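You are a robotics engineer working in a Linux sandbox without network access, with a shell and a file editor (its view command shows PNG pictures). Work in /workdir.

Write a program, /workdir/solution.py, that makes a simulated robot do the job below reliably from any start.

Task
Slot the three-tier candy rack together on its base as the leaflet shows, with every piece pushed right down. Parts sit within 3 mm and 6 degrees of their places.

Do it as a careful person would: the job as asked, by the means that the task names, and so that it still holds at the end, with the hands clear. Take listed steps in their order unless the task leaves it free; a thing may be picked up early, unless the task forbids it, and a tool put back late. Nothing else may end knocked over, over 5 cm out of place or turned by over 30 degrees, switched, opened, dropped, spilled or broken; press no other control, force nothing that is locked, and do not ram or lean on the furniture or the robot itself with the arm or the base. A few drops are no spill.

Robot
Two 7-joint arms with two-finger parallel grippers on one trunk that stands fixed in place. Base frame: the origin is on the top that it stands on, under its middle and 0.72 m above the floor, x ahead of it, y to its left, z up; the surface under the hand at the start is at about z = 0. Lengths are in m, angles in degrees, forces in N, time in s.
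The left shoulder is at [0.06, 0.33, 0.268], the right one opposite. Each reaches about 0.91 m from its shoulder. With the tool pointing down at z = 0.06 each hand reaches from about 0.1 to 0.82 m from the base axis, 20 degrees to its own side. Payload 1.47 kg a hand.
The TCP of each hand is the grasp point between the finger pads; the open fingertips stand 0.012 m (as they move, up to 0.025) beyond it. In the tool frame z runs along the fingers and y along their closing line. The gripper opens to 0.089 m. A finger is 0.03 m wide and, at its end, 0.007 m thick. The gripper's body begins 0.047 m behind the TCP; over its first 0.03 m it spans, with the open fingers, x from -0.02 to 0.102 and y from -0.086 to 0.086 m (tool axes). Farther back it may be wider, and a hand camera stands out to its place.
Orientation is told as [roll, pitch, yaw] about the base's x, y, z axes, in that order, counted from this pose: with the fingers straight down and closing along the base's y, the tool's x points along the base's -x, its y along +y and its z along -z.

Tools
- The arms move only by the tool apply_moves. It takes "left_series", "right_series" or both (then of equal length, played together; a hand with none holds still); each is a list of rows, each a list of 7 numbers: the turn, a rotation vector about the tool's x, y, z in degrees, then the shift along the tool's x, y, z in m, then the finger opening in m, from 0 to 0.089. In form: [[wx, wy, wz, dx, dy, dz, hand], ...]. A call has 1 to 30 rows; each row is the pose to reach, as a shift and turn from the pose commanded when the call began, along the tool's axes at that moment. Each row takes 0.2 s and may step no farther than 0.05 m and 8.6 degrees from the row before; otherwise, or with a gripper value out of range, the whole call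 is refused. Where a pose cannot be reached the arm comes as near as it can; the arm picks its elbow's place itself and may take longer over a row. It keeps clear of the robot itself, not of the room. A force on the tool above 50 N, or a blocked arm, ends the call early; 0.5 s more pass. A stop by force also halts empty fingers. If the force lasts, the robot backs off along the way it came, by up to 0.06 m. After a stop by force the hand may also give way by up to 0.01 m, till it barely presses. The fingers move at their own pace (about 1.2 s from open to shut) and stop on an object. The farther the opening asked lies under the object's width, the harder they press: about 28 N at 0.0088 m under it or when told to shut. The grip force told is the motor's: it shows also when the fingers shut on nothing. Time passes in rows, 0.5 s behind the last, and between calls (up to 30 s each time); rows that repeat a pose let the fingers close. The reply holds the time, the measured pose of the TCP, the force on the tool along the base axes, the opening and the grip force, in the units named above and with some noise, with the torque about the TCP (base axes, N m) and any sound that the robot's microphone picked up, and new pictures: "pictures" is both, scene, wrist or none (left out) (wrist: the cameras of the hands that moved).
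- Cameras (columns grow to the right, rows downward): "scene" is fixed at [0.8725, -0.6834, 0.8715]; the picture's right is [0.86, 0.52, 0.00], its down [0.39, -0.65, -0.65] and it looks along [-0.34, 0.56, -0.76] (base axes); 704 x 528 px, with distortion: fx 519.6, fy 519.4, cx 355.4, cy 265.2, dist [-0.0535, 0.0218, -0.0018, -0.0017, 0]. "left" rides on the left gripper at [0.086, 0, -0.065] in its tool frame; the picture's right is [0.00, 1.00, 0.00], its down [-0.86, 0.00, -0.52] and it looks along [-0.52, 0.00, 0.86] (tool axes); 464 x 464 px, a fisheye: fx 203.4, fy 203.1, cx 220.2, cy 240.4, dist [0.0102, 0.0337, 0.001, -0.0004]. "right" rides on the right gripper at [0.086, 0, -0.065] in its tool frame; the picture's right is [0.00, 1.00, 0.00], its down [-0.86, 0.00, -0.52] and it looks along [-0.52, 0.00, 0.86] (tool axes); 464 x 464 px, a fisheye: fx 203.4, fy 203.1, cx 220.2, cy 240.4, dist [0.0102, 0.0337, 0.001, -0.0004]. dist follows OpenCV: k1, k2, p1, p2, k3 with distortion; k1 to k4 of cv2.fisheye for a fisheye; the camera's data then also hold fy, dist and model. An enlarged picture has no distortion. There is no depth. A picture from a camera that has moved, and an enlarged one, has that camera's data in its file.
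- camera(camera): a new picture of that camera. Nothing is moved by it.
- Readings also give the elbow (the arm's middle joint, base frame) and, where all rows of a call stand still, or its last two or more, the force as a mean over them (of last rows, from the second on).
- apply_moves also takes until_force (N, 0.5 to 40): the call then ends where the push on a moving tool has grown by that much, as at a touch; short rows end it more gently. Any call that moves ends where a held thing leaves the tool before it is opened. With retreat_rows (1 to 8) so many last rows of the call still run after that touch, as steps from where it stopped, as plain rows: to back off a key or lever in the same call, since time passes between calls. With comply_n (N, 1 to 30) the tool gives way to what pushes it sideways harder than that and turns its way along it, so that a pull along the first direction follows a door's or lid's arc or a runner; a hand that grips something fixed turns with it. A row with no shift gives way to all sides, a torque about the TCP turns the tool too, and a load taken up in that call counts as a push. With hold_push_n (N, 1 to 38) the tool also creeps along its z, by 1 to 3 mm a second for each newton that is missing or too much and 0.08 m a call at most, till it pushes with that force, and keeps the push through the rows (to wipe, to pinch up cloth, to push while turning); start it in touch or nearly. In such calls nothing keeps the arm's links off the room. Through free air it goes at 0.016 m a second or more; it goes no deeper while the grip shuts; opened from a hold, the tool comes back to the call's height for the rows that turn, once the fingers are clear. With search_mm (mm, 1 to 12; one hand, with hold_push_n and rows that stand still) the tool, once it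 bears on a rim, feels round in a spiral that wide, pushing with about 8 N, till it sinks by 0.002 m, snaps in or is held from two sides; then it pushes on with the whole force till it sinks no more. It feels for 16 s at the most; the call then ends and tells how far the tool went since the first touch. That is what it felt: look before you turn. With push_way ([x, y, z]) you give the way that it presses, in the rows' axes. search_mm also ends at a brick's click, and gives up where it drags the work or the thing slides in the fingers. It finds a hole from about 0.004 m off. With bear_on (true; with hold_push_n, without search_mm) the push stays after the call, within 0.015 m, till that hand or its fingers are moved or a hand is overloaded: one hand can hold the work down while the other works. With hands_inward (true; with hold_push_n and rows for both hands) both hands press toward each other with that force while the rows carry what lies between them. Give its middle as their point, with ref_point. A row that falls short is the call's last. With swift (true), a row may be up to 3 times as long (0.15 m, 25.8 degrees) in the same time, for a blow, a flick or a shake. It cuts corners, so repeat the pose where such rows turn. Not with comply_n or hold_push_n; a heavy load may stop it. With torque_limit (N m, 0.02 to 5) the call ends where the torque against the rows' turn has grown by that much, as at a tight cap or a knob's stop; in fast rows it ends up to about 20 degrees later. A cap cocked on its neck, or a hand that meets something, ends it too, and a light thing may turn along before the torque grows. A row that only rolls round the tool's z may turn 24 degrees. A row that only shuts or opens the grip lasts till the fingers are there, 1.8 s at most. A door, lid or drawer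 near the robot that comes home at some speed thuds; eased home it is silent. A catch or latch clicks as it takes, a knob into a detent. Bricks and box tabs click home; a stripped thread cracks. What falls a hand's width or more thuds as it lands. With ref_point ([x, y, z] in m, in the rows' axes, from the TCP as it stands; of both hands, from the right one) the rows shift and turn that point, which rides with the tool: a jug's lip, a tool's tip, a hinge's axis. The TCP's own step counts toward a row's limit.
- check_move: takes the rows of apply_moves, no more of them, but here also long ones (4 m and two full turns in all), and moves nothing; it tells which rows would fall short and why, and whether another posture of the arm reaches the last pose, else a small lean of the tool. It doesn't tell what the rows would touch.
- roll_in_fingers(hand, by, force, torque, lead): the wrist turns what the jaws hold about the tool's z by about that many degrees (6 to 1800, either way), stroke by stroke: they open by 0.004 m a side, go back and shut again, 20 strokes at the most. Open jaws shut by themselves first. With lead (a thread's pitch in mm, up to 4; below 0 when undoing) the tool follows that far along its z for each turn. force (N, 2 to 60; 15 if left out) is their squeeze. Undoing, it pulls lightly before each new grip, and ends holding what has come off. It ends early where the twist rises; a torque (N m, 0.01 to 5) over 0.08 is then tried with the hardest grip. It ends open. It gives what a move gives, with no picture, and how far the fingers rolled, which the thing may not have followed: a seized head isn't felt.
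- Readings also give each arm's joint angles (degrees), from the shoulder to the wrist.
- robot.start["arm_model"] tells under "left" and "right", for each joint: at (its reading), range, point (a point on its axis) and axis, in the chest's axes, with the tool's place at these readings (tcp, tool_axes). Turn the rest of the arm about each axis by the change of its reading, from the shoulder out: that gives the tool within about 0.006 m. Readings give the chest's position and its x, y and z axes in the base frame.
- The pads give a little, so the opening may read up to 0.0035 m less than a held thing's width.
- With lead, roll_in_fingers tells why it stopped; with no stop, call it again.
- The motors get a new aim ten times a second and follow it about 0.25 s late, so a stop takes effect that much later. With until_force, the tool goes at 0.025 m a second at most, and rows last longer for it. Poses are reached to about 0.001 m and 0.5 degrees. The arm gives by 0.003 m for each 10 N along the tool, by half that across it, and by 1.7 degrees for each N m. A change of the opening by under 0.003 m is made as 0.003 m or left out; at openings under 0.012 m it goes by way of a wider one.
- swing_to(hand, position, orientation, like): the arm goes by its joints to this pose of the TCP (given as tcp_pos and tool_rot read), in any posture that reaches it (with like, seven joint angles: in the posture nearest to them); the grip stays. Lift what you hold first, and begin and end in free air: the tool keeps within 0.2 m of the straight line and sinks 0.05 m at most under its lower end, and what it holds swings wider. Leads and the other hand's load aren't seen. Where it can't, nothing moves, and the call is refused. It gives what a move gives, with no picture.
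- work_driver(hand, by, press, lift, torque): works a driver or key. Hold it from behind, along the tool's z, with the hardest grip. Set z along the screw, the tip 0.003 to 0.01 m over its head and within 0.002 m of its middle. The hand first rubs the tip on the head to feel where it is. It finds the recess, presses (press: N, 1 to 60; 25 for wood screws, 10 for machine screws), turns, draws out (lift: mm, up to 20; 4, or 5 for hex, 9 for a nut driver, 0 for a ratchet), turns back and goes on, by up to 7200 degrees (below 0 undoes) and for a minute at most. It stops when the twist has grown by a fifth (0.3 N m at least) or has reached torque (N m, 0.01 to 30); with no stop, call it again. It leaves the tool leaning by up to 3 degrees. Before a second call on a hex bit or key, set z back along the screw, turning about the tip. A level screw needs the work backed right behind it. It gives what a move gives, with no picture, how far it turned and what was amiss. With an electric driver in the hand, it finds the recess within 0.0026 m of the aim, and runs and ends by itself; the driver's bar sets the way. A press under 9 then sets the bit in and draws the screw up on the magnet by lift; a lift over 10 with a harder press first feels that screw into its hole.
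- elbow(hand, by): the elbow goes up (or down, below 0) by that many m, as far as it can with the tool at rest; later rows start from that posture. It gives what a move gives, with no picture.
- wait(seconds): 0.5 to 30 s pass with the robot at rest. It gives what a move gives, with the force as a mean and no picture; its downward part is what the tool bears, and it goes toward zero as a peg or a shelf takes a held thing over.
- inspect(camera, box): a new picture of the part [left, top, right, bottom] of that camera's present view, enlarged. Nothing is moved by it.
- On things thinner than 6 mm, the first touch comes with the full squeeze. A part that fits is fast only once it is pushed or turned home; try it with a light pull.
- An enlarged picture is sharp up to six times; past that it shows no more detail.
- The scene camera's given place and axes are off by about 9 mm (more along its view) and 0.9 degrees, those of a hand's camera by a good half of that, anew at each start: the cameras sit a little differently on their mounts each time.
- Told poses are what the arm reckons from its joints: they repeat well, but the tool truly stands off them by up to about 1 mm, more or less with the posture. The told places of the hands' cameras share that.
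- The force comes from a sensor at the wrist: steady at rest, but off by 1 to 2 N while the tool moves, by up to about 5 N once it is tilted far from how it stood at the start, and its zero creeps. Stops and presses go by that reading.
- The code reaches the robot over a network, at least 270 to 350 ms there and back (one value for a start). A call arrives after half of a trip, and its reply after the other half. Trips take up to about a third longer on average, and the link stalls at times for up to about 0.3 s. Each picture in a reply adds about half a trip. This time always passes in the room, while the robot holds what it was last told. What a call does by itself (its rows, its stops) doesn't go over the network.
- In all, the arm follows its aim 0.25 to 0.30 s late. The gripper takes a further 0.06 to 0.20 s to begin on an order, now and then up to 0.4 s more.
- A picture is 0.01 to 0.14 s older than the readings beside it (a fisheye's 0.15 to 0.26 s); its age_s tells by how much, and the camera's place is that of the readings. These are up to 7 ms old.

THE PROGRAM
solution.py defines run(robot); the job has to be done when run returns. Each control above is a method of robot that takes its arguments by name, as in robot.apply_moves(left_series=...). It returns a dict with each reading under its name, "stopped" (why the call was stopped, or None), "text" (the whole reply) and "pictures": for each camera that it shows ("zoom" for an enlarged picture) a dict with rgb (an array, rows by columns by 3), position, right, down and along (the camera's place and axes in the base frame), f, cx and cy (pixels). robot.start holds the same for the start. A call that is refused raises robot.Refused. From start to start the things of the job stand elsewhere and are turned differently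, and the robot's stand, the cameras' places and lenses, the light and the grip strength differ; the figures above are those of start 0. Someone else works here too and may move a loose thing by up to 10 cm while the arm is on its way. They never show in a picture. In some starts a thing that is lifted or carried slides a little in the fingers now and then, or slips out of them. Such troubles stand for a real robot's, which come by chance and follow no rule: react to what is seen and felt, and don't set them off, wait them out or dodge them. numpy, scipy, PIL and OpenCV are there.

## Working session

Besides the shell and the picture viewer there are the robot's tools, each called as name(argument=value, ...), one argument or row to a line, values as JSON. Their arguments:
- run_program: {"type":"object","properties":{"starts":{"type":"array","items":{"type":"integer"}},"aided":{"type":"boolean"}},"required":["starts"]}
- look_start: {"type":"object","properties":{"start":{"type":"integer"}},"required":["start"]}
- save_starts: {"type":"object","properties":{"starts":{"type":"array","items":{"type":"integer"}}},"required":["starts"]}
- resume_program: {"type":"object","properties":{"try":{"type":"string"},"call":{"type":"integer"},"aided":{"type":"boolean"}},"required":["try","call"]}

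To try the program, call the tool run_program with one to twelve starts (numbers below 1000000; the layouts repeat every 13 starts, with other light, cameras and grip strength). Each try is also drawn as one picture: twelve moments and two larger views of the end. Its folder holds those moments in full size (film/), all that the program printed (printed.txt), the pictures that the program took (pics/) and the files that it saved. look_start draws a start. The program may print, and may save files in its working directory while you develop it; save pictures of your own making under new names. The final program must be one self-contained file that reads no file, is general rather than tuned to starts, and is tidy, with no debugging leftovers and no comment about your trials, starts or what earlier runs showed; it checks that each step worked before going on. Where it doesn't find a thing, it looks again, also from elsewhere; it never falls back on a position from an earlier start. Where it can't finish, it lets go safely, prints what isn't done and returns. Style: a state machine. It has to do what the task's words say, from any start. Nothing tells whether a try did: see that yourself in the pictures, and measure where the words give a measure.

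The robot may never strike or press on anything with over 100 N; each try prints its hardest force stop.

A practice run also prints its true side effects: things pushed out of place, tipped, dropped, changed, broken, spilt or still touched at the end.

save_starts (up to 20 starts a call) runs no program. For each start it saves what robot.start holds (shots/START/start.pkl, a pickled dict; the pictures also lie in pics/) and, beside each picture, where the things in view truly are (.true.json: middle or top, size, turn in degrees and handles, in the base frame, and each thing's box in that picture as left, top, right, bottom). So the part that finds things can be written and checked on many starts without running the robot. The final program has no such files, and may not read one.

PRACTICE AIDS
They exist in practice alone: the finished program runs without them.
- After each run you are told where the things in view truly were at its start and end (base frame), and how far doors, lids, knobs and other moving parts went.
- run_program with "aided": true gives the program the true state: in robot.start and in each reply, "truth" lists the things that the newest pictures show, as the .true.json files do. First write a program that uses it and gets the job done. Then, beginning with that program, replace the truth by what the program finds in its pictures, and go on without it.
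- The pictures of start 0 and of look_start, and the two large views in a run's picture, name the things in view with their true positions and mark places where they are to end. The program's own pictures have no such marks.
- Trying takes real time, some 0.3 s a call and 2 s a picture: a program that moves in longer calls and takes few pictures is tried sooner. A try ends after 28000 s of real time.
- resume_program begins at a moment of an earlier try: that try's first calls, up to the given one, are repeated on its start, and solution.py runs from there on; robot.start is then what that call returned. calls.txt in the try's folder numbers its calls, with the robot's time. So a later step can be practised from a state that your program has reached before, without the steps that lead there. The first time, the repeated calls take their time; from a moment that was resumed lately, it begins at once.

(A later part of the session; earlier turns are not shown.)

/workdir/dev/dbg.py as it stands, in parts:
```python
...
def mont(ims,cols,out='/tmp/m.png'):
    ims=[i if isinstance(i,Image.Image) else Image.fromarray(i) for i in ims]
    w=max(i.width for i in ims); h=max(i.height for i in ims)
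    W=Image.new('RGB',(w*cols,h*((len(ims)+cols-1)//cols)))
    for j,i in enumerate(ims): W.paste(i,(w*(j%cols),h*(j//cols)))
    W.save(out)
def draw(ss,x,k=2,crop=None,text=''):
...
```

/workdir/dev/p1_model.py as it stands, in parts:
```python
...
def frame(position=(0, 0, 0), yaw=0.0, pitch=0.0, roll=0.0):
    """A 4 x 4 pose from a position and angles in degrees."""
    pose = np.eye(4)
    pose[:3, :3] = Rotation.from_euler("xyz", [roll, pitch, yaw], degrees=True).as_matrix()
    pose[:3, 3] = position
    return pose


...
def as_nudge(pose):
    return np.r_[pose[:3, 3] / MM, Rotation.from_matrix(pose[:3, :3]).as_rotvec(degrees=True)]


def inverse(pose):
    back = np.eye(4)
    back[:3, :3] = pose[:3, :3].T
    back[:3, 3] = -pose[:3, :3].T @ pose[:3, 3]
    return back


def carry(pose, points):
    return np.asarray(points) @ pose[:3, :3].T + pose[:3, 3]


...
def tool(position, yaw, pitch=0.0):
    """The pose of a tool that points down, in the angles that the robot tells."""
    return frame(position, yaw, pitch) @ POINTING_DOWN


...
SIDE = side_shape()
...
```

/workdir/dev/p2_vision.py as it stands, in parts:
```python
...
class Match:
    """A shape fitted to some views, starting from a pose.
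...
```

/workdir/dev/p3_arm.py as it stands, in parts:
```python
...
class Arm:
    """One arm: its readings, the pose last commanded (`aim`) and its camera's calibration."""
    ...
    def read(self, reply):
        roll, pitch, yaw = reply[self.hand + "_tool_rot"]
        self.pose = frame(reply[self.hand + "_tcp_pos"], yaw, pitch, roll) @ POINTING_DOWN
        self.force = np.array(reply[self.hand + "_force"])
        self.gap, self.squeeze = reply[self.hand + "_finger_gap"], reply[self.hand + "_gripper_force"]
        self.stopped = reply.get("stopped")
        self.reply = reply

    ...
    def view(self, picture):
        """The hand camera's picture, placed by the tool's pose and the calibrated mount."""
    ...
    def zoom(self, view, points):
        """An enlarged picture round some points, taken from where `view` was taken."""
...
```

```bash
cd /workdir; ls runs; cat runs/011_start3/notes.txt | head -70; ls runs/011_start3 runs/011_start3/pics | head -60
```

```text
002_start1
003_start1
004_start0
005_start0
006_start0
008_start0
009_start0
010_start1
010_start2
010_start3
010_start4
010_start5
010_start6
011_start1
011_start3
1 survey  0  cpu 3.8
1 calibrate  29.4 right mount [-0.89, 1.59, -2.74, 0.3, -0.1, -0.64] jig err [-1.16, -0.42, -0.39, 0.01, -0.01, 0.18] cpu 1.7
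10 calibrate  53.0 left mount [1.58, -4.93, -5.18, 0.39, -0.11, 0.58] jig err [0.31, 0.04, 0.21, -0.04, -0.05, -0.01] cpu 1.7
18 choose  53.0  cpu 0.0
      match side [-0.6 -0.5 -0.3  0.   0.  -0.2] err [0.3 0.4 0.4 0.3 0.3 0.1] sup 0.72 slots 0.00 seen 0.44
18 find left side 62.4 r [-130.5 -299.4   -1.3] -90.2 cpu 0.1
      match side [-1.  -0.6  0.1  0.1 -0.   0.1] err [0.2 0.2 0.3 0.2 0.1 0.1] sup 0.63 slots 0.00 seen 0.43
22 approach left side 64.7 r [-131.1 -298.4   -1.2] -90.1 cpu 0.1
      match side [-0.4 -0.1 -1.1  0.   0.3  0.2] err [0.1 0.3 0.3 0.2 0.1 0.1] sup 0.23 slots 0.00 seen 0.27
23 grasp left side 70.5 hold [-0.2 -0.1 -1.2 -0.1  0.4  0. ] at [-131.3 -398.    -2.3    0.2    0.3  -89.9] F [-0.7  0.1  0.4] true-est [ 0.5 -0.9  1.7] tilt 0 cpu 0.1
      match side [ 0.1 -0.7 -1.   0.   0.   0.8] err [0.1 0.3 0.2 0.2 0.1 0.1] sup 0.30 slots 0.00 seen 0.28
26 transport left side 76.7 hold [-0.2 -0.8 -2.2 -0.1  0.5  0.8] at [ -0.1  -0.9 155.3   0.   -0.1   0.8] F [-0.5 -0.2 -1.1] true-est [0.7 0.4 4.1] tilt 1 cpu 0.1
      match side [-0.1 -0.2  0.6 -0.1  0.1  0. ] err [0.1 0.2 0.2 0.1 0.1 0.1] sup 0.30 slots 0.00 seen 0.28
28 align left side 80.4 hold [-0.2 -1.  -1.5 -0.1  0.6  0.9] at [ 0.1  0.  24.6 -0.1 -0.  -0.1] F [-0.4 -0.1 -1. ] true-est [1.4 0.4 2.7] tilt 1 cpu 0.1
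30 insert left side 86.4 hold [-0.2 -1.  -1.5 -0.1  0.6  0.9] at [ 0.7  0.7 21.5  0.1  0.7 -0. ] F [-0.6 -0.2 -1.3] true-est [1.2 0.8 2.8] tilt 1 cpu 0.0
      match side [-0.5 -0.3 -0.7 -0.   0.4  0.3] err [0.1 0.2 0.2 0.2 0.1 0.1] sup 0.30 slots 0.00 seen 0.28
33 align left side 88.3 hold [-0.7 -1.4 -2.2 -0.2  1.   1.1] at [ 0.1  0.5 24.   0.2  0.4  0.3] F [-0.4  0.  -1. ] true-est [1.  1.2 3.3] tilt 0 cpu 0.1
35 insert left side 94.1 hold [-0.7 -1.4 -2.2 -0.2  1.   1.1] at [ 1.   0.5 20.7  0.1  0.3  0.1] F [-0.8 -0.2 -1.3] true-est [1.2 1.  3.6] tilt 0 cpu 0.0
      match side [-0.4 -0.3  0.  -0.   0.3  0.3] err [0.1 0.2 0.2 0.1 0.1 0.1] sup 0.32 slots 0.00 seen 0.27
38 align left side 96.0 hold [-1.1 -1.7 -2.2 -0.2  1.3  1.5] at [ 0.2  0.1 23.6 -0.2  0.2  0.4] F [-0.3 -0.2 -1.2] true-est [1.2 1.1 3.7] tilt 0 cpu 0.1
40 insert left side 101.8 hold [-1.1 -1.7 -2.2 -0.2  1.3  1.5] at [ 0.5  0.8 20.9  0.2  0.6 -0. ] F [-0.3 -0.1 -1.4] true-est [1.5 0.8 3.4] tilt 1 cpu 0.0
      match side [-0.4 -0.   0.6  0.   0.4  0. ] err [0.1 0.2 0.2 0.1 0.1 0.1] sup 0.34 slots 0.00 seen 0.27
43 align left side 103.7 hold [-1.5 -1.7 -1.6 -0.2  1.7  1.5] at [-0.6 -0.1 24.6 -0.1  0.6  0. ] F [-0.4  0.  -1.1] true-est [1.5 1.4 2.8] tilt 0 cpu 0.1
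45 insert left side 109.7 hold [-1.5 -1.7 -1.6 -0.2  1.7  1.5] at [ 0.6  0.2 21.9  0.1  0.6  0.2] F [-0.5  0.  -1.3] true-est [1.3 1.3 2.4] tilt 1 cpu 0.0
      match side [-0.7  0.   0.2  0.   0.7  0.1] err [0.1 0.2 0.2 0.1 0.1 0.1] sup 0.33 slots 0.00 seen 0.27
48 align left side 111.6 hold [-2.2 -1.8 -1.4 -0.2  2.3  1.5] at [-1.4  0.4 24.1  0.2  0.5  0.2] F [-0.5 -0.3 -1.4] true-est [1.4 1.2 3.2] tilt 0 cpu 0.1
50 insert left side 117.7 hold [-2.2 -1.8 -1.4 -0.2  2.3  1.5] at [ 0.8  0.7 21.8  0.4  0.2 -0.1] F [-0.3  0.1 -1.3] true-est [1.5 1.1 2.5] tilt 1 cpu 0.0
      match side [-0.4 -0.  -0.  -0.   0.3  0. ] err [0.1 0.2 0.2 0.1 0.1 0.1] sup 0.34 slots 0.00 seen 0.27
53 align left side 119.5 hold [-2.6 -1.8 -1.4 -0.2  2.6  1.6] at [ 0.3 -0.1 24.2  0.1  0.1  0. ] F [-0.6 -0.2 -1.2] true-est [1.1 1.6 3.2] tilt 0 cpu 0.1
55 insert left side 125.3 hold [-2.6 -1.8 -1.4 -0.2  2.6  1.6] at [ 0.4  1.3 21.9  0.2  0.4  0. ] F [-0.6 -0.5 -1.2] true-est [1.7 1.3 2.5] tilt 0 cpu 0.0
      match side [-0.5  0.   0.1 -0.   0.4 -0. ] err [0.1 0.2 0.2 0.1 0.1 0.1] sup 0.36 slots 0.00 seen 0.27
58 align left side 127.2 hold [-3.  -1.8 -1.3 -0.2  3.   1.5] at [-0.6  0.5 24.4 -0.2  0.4 -0. ] F [-0.5 -0.3 -1.1] true-est [1.7 0.7 3. ] tilt 0 cpu 0.1
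60 insert left side 133.2 hold [-3.  -1.8 -1.3 -0.2  3.   1.5] at [ 0.1  1.1 21.1  0.1  0.7  0.2] F [-0.3  0.  -1.7] true-est [0.8 1.3 2.3] tilt 1 cpu 0.0
      match side [-0.6 -0.1  0.3  0.   0.5  0. ] err [0.1 0.2 0.2 0.1 0.1 0.1] sup 0.36 slots 0.00 seen 0.27
63 align left side 135.1 hold [-3.6 -1.9 -1.  -0.2  3.5  1.6] at [-0.6  0.1 24.4  0.2  0.4  0.2] F [-0.4 -0.2 -1.4] true-est [1.7 1.6 1.9] tilt 1 cpu 0.1
65 insert left side 141.2 hold [-3.6 -1.9 -1.  -0.2  3.5  1.6] at [ 0.4  0.2 22.3 -0.1  0.3  0.3] F [-0.4 -0.3 -1.4] true-est [0.8 1.1 3. ] tilt 0 cpu 0.0
      match side [-0.2  0.1 -0.2  0.   0.2 -0. ] err [0.1 0.2 0.2 0.1 0.1 0.1] sup 0.37 slots 0.00 seen 0.27
68 align left side 143.0 hold [-3.9 -1.8 -1.2 -0.2  3.7  1.5] at [-0.   0.9 23.9  0.1 -0.1  0.3] F [-0.5  0.2 -1.5] true-est [0.6 0.7 2.5] tilt 1 cpu 0.1
70 insert left side 148.9 hold [-3.9 -1.8 -1.2 -0.2  3.7  1.5] at [ 0.5  0.5 21.7  0.1  0.5 -0.1] F [-0.5 -0.2 -1.1] true-est [1.5 1.1 2.7] tilt 1 cpu 0.0
73 give_up left side 148.9  cpu 0.0
73 finish left side 153.2  cpu 0.0
runs/011_start3:
calls.txt
film
film.png
log.pkl
notes.txt
pics
printed.txt
solution.py

runs/011_start3/pics:
000_left.json
000_left.png
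000_right.json
000_right.png
000_scene.json
000_scene.png
007_right.json
007_right.png
008_right.json
008_right.png
009_right.json
009_right.png
011_right.json
011_right.png
012_right.json
012_right.png
018_left.json
018_left.png
019_left.json
019_left.png
021_left.json
021_left.png
022_left.json
022_left.png
024_left.json
024_left.png
030_right.json
030_right.png
031_right.json
031_right.png
034_right.json
034_right.png
035_zoom.json
035_zoom.png
036_right.json
036_right.png
038_zoom.json
038_zoom.png
039_right.json
039_right.png
040_zoom.json
040_zoom.png
045_right.json
045_right.png
047_zoom.json
047_zoom.png
052_right.json
052_right.png
053_zoom.json
```

View /workdir/start0/pics/000_scene.png

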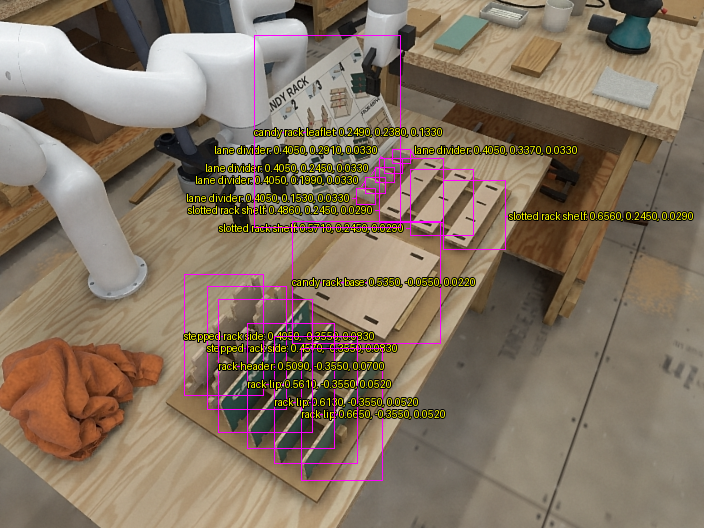

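```bash
cd /workdir/dev; cat runs 2>/dev/null; cat ../runs/011_start3/pics/035_zoom.json; echo; cat ../runs/011_start3/pics/034_right.json; echo
cat > replay.py <<'E'
# offline helpers: rebuild views from a debug log
exec(open('/workdir/dev/p1_model.py').read()); exec(open('/workdir/dev/p2_vision.py').read()); exec(open('/workdir/dev/p3_arm.py').read()); exec(open('/workdir/dev/p4_job.py').read()); exec(open('/workdir/dev/dbg.py').read())
class FakeRobot:
    class Refused(Exception): pass
    def __init__(s,start): s.start=start
def load(path):
    log,states=pickle.load(open('/workdir/runs/'+path+'/log.pkl','rb')); return log,states
def state_at(states,n):
    return [s for s in states if s['n0']<=n<s['n1']][-1]
def view_at(log,states,n,hand=None,cal=None):
    st=state_at(states,n); rep=log[n][3]; hand=hand or [h for h in rep['pictures'] if h in('left','right')][0]
    arm=Arm(FakeRobot(log[0][3]),hand); arm.read(rep); arm.mount,arm.jig=(cal or states[-1]['cal'])[hand]
    v=arm.view(rep['pictures'][hand]); v.arm=arm; v.st=st; v.truth=rep.get('truth'); v.n=n; return v
def zoom_at(log,view,n):
    class R:
        def inspect(s,**k): return log[n][3]
    view.arm.robot=R(); z=view.arm.zoom(view,np.array([view.tool[:3,3]])); z.box=log[n][2]['box']; return z
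E
cat > t12.py <<'E'
exec(open('replay.py').read())
log,states=load('011_start3')
for i in range(22,34): print(i,log[i][0],log[i][1],list(log[i][3].get('pictures',{})),log[i][2].get('box'))
ims=[]
for n in (24,28):
    v=view_at(log,states,n); z=zoom_at(log,v,n+1)
    hold=inverse(v.st['grip'])
    for vs in ([v],[z]):
        m=Match(vs,SIDE,v.tool@hold,(3,1,3,.2,2,.5)); print(m.change,m.errors,m.support)
        ims.append(draw(m.sightings,m.change,2 if vs[0] is v else 1))
    print({k:z.data[k] for k in z.data if k!='rgb'},z.data['rgb'].shape, as_nudge(inverse(v.told)@z.told))
mont(ims,2)
E
python t12.py
```

```text
{"position": [0.4036, -0.4408, 0.1757], "right": [-1.0, -0.0059, -0.0026], "down": [-0.0064, 0.8568, 0.5158], "along": [-0.0007, 0.5158, -0.8568], "f": 496.0, "cx": 222.2, "cy": 484.4, "age_s": 0.194}
{"position": [0.4036, -0.4408, 0.1757], "right": [-1.0, -0.0058, -0.0027], "down": [-0.0064, 0.8567, 0.5158], "along": [-0.0006, 0.5158, -0.8567], "f": 203.4, "cx": 220.2, "cy": 240.4, "fy": 203.1, "dist": [0.0102, 0.0337, 0.001, -0.0004], "model": "fisheye", "age_s": 0.202}
22 apply_moves approach left side ['right'] None
23 apply_moves grasp left side [] None
24 apply_moves grasp left side ['right'] None
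25 inspect grasp left side ['zoom'] [150, 86, 296, 232]
26 apply_moves transport left side ['right'] None
27 inspect transport left side ['zoom'] [151, 87, 295, 230]
28 apply_moves align left side ['right'] None
29 inspect align left side ['zoom'] [151, 87, 293, 229]
30 apply_moves insert left side [] None
31 apply_moves insert left side [] None
32 apply_moves insert left side [] None
33 apply_moves align left side ['right'] None
[-0.87 -0.55  1.03  0.07  0.23  0.75] [0.17 0.29 0.14 0.18 0.18 0.09] 0.388354025059061
[-0.05  0.09 -1.98  0.01 -0.11 -0.05] [0.12 0.28 0.59 0.16 0.17 0.15] 0.32398860994927614
{'position': array([ 0.4 , -0.44,  0.18]), 'right': array([-1.  , -0.01, -0.  ]), 'down': array([-0.01,  0.86,  0.52]), 'along': array([-0.  ,  0.52, -0.86]), 'f': 496.0, 'cx': 222.2, 'cy': 484.4, 'age_s': 0.194} (464, 464, 3) [ 0.    0.    0.    0.    0.01 -0.  ]
[-0.72 -0.98  1.1  -0.01  0.35  0.11] [0.14 0.21 0.16 0.13 0.3  0.09] 0.5930294837864006
[-0.25  0.24 -1.31 -0.02  0.46 -0.08] [0.15 0.31 0.74 0.19 0.21 0.18] 0.33786116934245064
{'position': array([0.62, 0.04, 0.2 ]), 'right': array([-0.01, -1.  , -0.  ]), 'down': array([-0.86,  0.01,  0.51]), 'along': array([-0.51,  0.01, -0.86]), 'f': 511.1, 'cx': 225.7, 'cy': 492.4, 'age_s': 0.198} (464, 464, 3) [-0.   -0.04 -0.14  0.01 -0.01  0.  ]
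```

View /tmp/m.png

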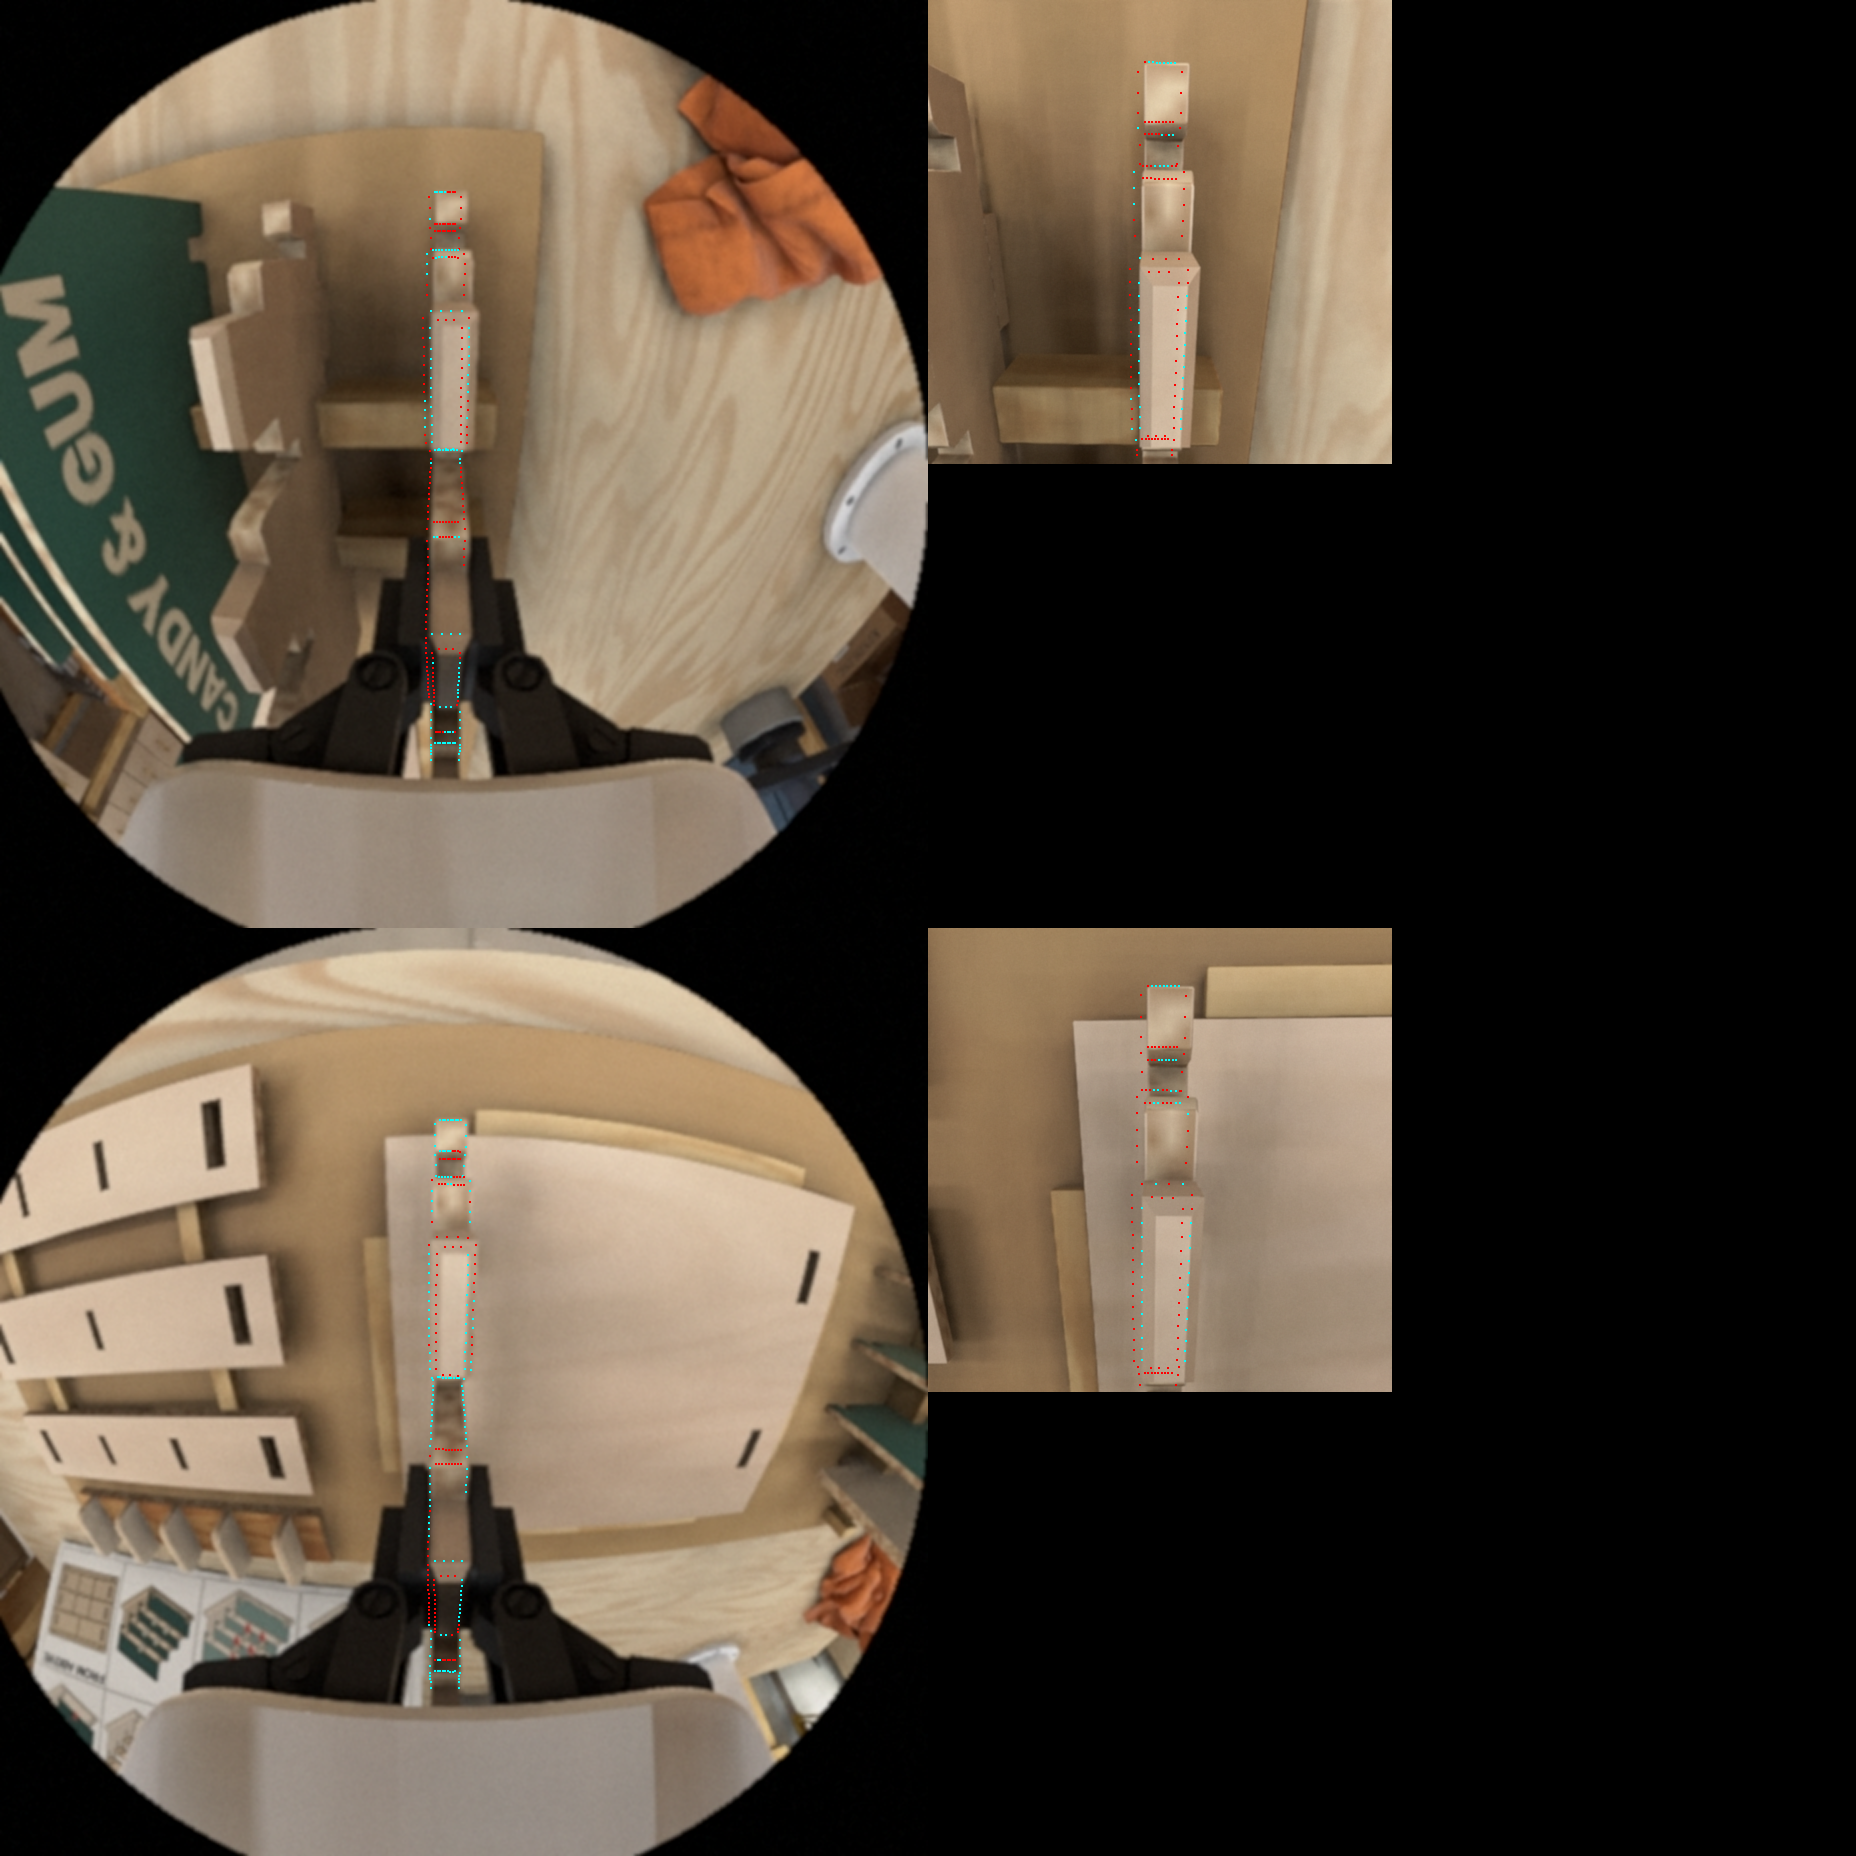

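```bash
cd /workdir/dev; cat > t13.py <<'E'
exec(open('replay.py').read())
import os
ims=[]
for n in sorted(int(x) for x in os.listdir('../shots')):
    s=pickle.load(open(f'../shots/{n}/start.pkl','rb')); p=s['pictures']['scene']; r=s['pictures']['right']
    J=frame((0.535,-0.055,0.029)) if n%13 in(0,3,4,10,12) else frame((0.4812,0.0066,0.029),-45)
    c=carry(inverse(J),p['position'])
    print(n,n%13,np.array(p['position']),'jig',c,'az %.0f el %.0f d %.2f'%(np.degrees(np.arctan2(c[1],c[0])),np.degrees(np.arctan2(c[2],np.hypot(*c[:2]))),np.linalg.norm(c)),p['f'],p['rgb'].shape,r['f'],r['cx'],r['cy'],r['rgb'].shape)
    if n<13: ims.append(cv2.resize(p['rgb'],None,fx=.65,fy=.65,interpolation=cv2.INTER_AREA))
mont(ims,4)
E
python t13.py
```

```text
0 0 [ 0.87 -0.68  0.87] jig [ 0.34 -0.63  0.84] az -62 el 50 d 1.10 519.6 (528, 704, 3) 203.4 220.2 240.4 (464, 464, 3)
1 1 [1.3  0.25 0.82] jig [0.41 0.75 0.79] az 61 el 43 d 1.17 532.7 (528, 704, 3) 203.4 220.2 240.4 (464, 464, 3)
2 2 [1.26 0.25 0.87] jig [0.38 0.72 0.84] az 62 el 46 d 1.17 536.6 (528, 704, 3) 203.4 220.2 240.4 (464, 464, 3)
3 3 [0.89 0.66 0.84] jig [0.36 0.71 0.81] az 63 el 45 d 1.13 513.0 (528, 704, 3) 203.4 220.2 240.4 (464, 464, 3)
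4 4 [ 0.92 -0.75  0.79] jig [ 0.38 -0.69  0.76] az -61 el 44 d 1.10 534.4 (528, 704, 3) 203.4 220.2 240.4 (464, 464, 3)
5 5 [ 0.46 -0.77  1.22] jig [ 0.54 -0.57  1.19] az -46 el 57 d 1.42 654.3 (528, 704, 3) 203.4 220.2 240.4 (464, 464, 3)
6 6 [1.59 0.19 0.96] jig [0.65 0.92 0.93] az 55 el 40 d 1.46 658.3 (528, 704, 3) 203.4 220.2 240.4 (464, 464, 3)
7 7 [1.32 0.26 0.74] jig [0.41 0.78 0.71] az 62 el 39 d 1.13 514.9 (528, 704, 3) 203.4 220.2 240.4 (464, 464, 3)
8 8 [ 0.77 -0.89  0.96] jig [ 0.84 -0.43  0.93] az -27 el 45 d 1.32 658.3 (528, 704, 3) 203.4 220.2 240.4 (464, 464, 3)
9 9 [1.41 0.37 0.76] jig [0.4  0.92 0.73] az 66 el 36 d 1.24 629.5 (528, 704, 3) 203.4 220.2 240.4 (464, 464, 3)
10 10 [1.02 0.61 0.78] jig [0.48 0.66 0.76] az 54 el 43 d 1.11 530.2 (528, 704, 3) 203.4 220.2 240.4 (464, 464, 3)
11 11 [ 1.36 -0.14  1.21] jig [0.73 0.52 1.18] az 35 el 53 d 1.48 658.3 (528, 704, 3) 203.4 220.2 240.4 (464, 464, 3)
12 12 [ 1.08 -0.5   0.91] jig [ 0.55 -0.44  0.88] az -39 el 51 d 1.13 600.4 (528, 704, 3) 203.4 220.2 240.4 (464, 464, 3)
13 0 [0.79 0.49 0.97] jig [0.25 0.54 0.94] az 65 el 58 d 1.12 475.5 (528, 704, 3) 203.4 220.2 240.4 (464, 464, 3)
14 1 [ 0.54 -0.73  0.87] jig [ 0.56 -0.48  0.84] az -41 el 49 d 1.12 591.4 (528, 704, 3) 203.4 220.2 240.4 (464, 464, 3)
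15 2 [1.24 0.45 0.74] jig [0.22 0.85 0.71] az 75 el 39 d 1.13 528.9 (528, 704, 3) 203.4 220.2 240.4 (464, 464, 3)
16 3 [ 1.   -0.5   0.96] jig [ 0.46 -0.45  0.93] az -44 el 55 d 1.13 531.0 (528, 704, 3) 203.4 220.2 240.4 (464, 464, 3)
17 4 [1.   0.83 1.16] jig [0.46 0.88 1.13] az 62 el 49 d 1.51 658.3 (528, 704, 3) 203.4 220.2 240.4 (464, 464, 3)
18 5 [1.55 0.19 1.05] jig [0.63 0.89 1.02] az 55 el 43 d 1.49 658.3 (528, 704, 3) 203.4 220.2 240.4 (464, 464, 3)
19 6 [1.26 0.4  0.7 ] jig [0.27 0.83 0.68] az 72 el 38 d 1.10 548.4 (528, 704, 3) 203.4 220.2 240.4 (464, 464, 3)
20 7 [1.29 0.38 0.7 ] jig [0.31 0.84 0.67] az 70 el 37 d 1.12 549.6 (528, 704, 3) 203.4 220.2 240.4 (464, 464, 3)
21 8 [ 0.78 -0.88  0.96] jig [ 0.84 -0.42  0.93] az -27 el 45 d 1.32 658.3 (528, 704, 3) 203.4 220.2 240.4 (464, 464, 3)
22 9 [1.39 0.1  1.32] jig [0.57 0.71 1.29] az 51 el 55 d 1.59 658.3 (528, 704, 3) 203.4 220.2 240.4 (464, 464, 3)
23 10 [1.   0.57 0.83] jig [0.47 0.62 0.81] az 53 el 46 d 1.12 521.6 (528, 704, 3) 203.4 220.2 240.4 (464, 464, 3)
24 11 [1.56 0.14 0.97] jig [0.67 0.85 0.94] az 52 el 41 d 1.43 618.3 (528, 704, 3) 203.4 220.2 240.4 (464, 464, 3)
25 12 [0.74 0.6  0.92] jig [0.21 0.66 0.89] az 73 el 52 d 1.13 483.0 (528, 704, 3) 203.4 220.2 240.4 (464, 464, 3)
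34 8 [ 0.78 -0.83  1.02] jig [ 0.8  -0.38  0.99] az -25 el 48 d 1.33 658.3 (528, 704, 3) 203.4 220.2 240.4 (464, 464, 3)
35 9 [1.63 0.04 1.12] jig [0.79 0.84 1.09] az 46 el 43 d 1.59 658.3 (528, 704, 3) 203.4 220.2 240.4 (464, 464, 3)
47 8 [ 0.49 -0.57  0.86] jig [ 0.42 -0.4   0.83] az -44 el 55 d 1.02 492.9 (528, 704, 3) 203.4 220.2 240.4 (464, 464, 3)
48 9 [1.4  0.07 0.86] jig [0.6  0.69 0.83] az 49 el 42 d 1.24 488.4 (528, 704, 3) 203.4 220.2 240.4 (464, 464, 3)
60 8 [ 0.63 -0.42  0.96] jig [ 0.41 -0.19  0.94] az -26 el 64 d 1.04 508.5 (528, 704, 3) 203.4 220.2 240.4 (464, 464, 3)
61 9 [1.99 0.05 1.29] jig [1.04 1.1  1.26] az 47 el 40 d 1.97 658.3 (528, 704, 3) 203.4 220.2 240.4 (464, 464, 3)
73 8 [ 0.65 -0.63  0.75] jig [ 0.57 -0.33  0.72] az -30 el 48 d 0.98 564.1 (528, 704, 3) 203.4 220.2 240.4 (464, 464, 3)
```

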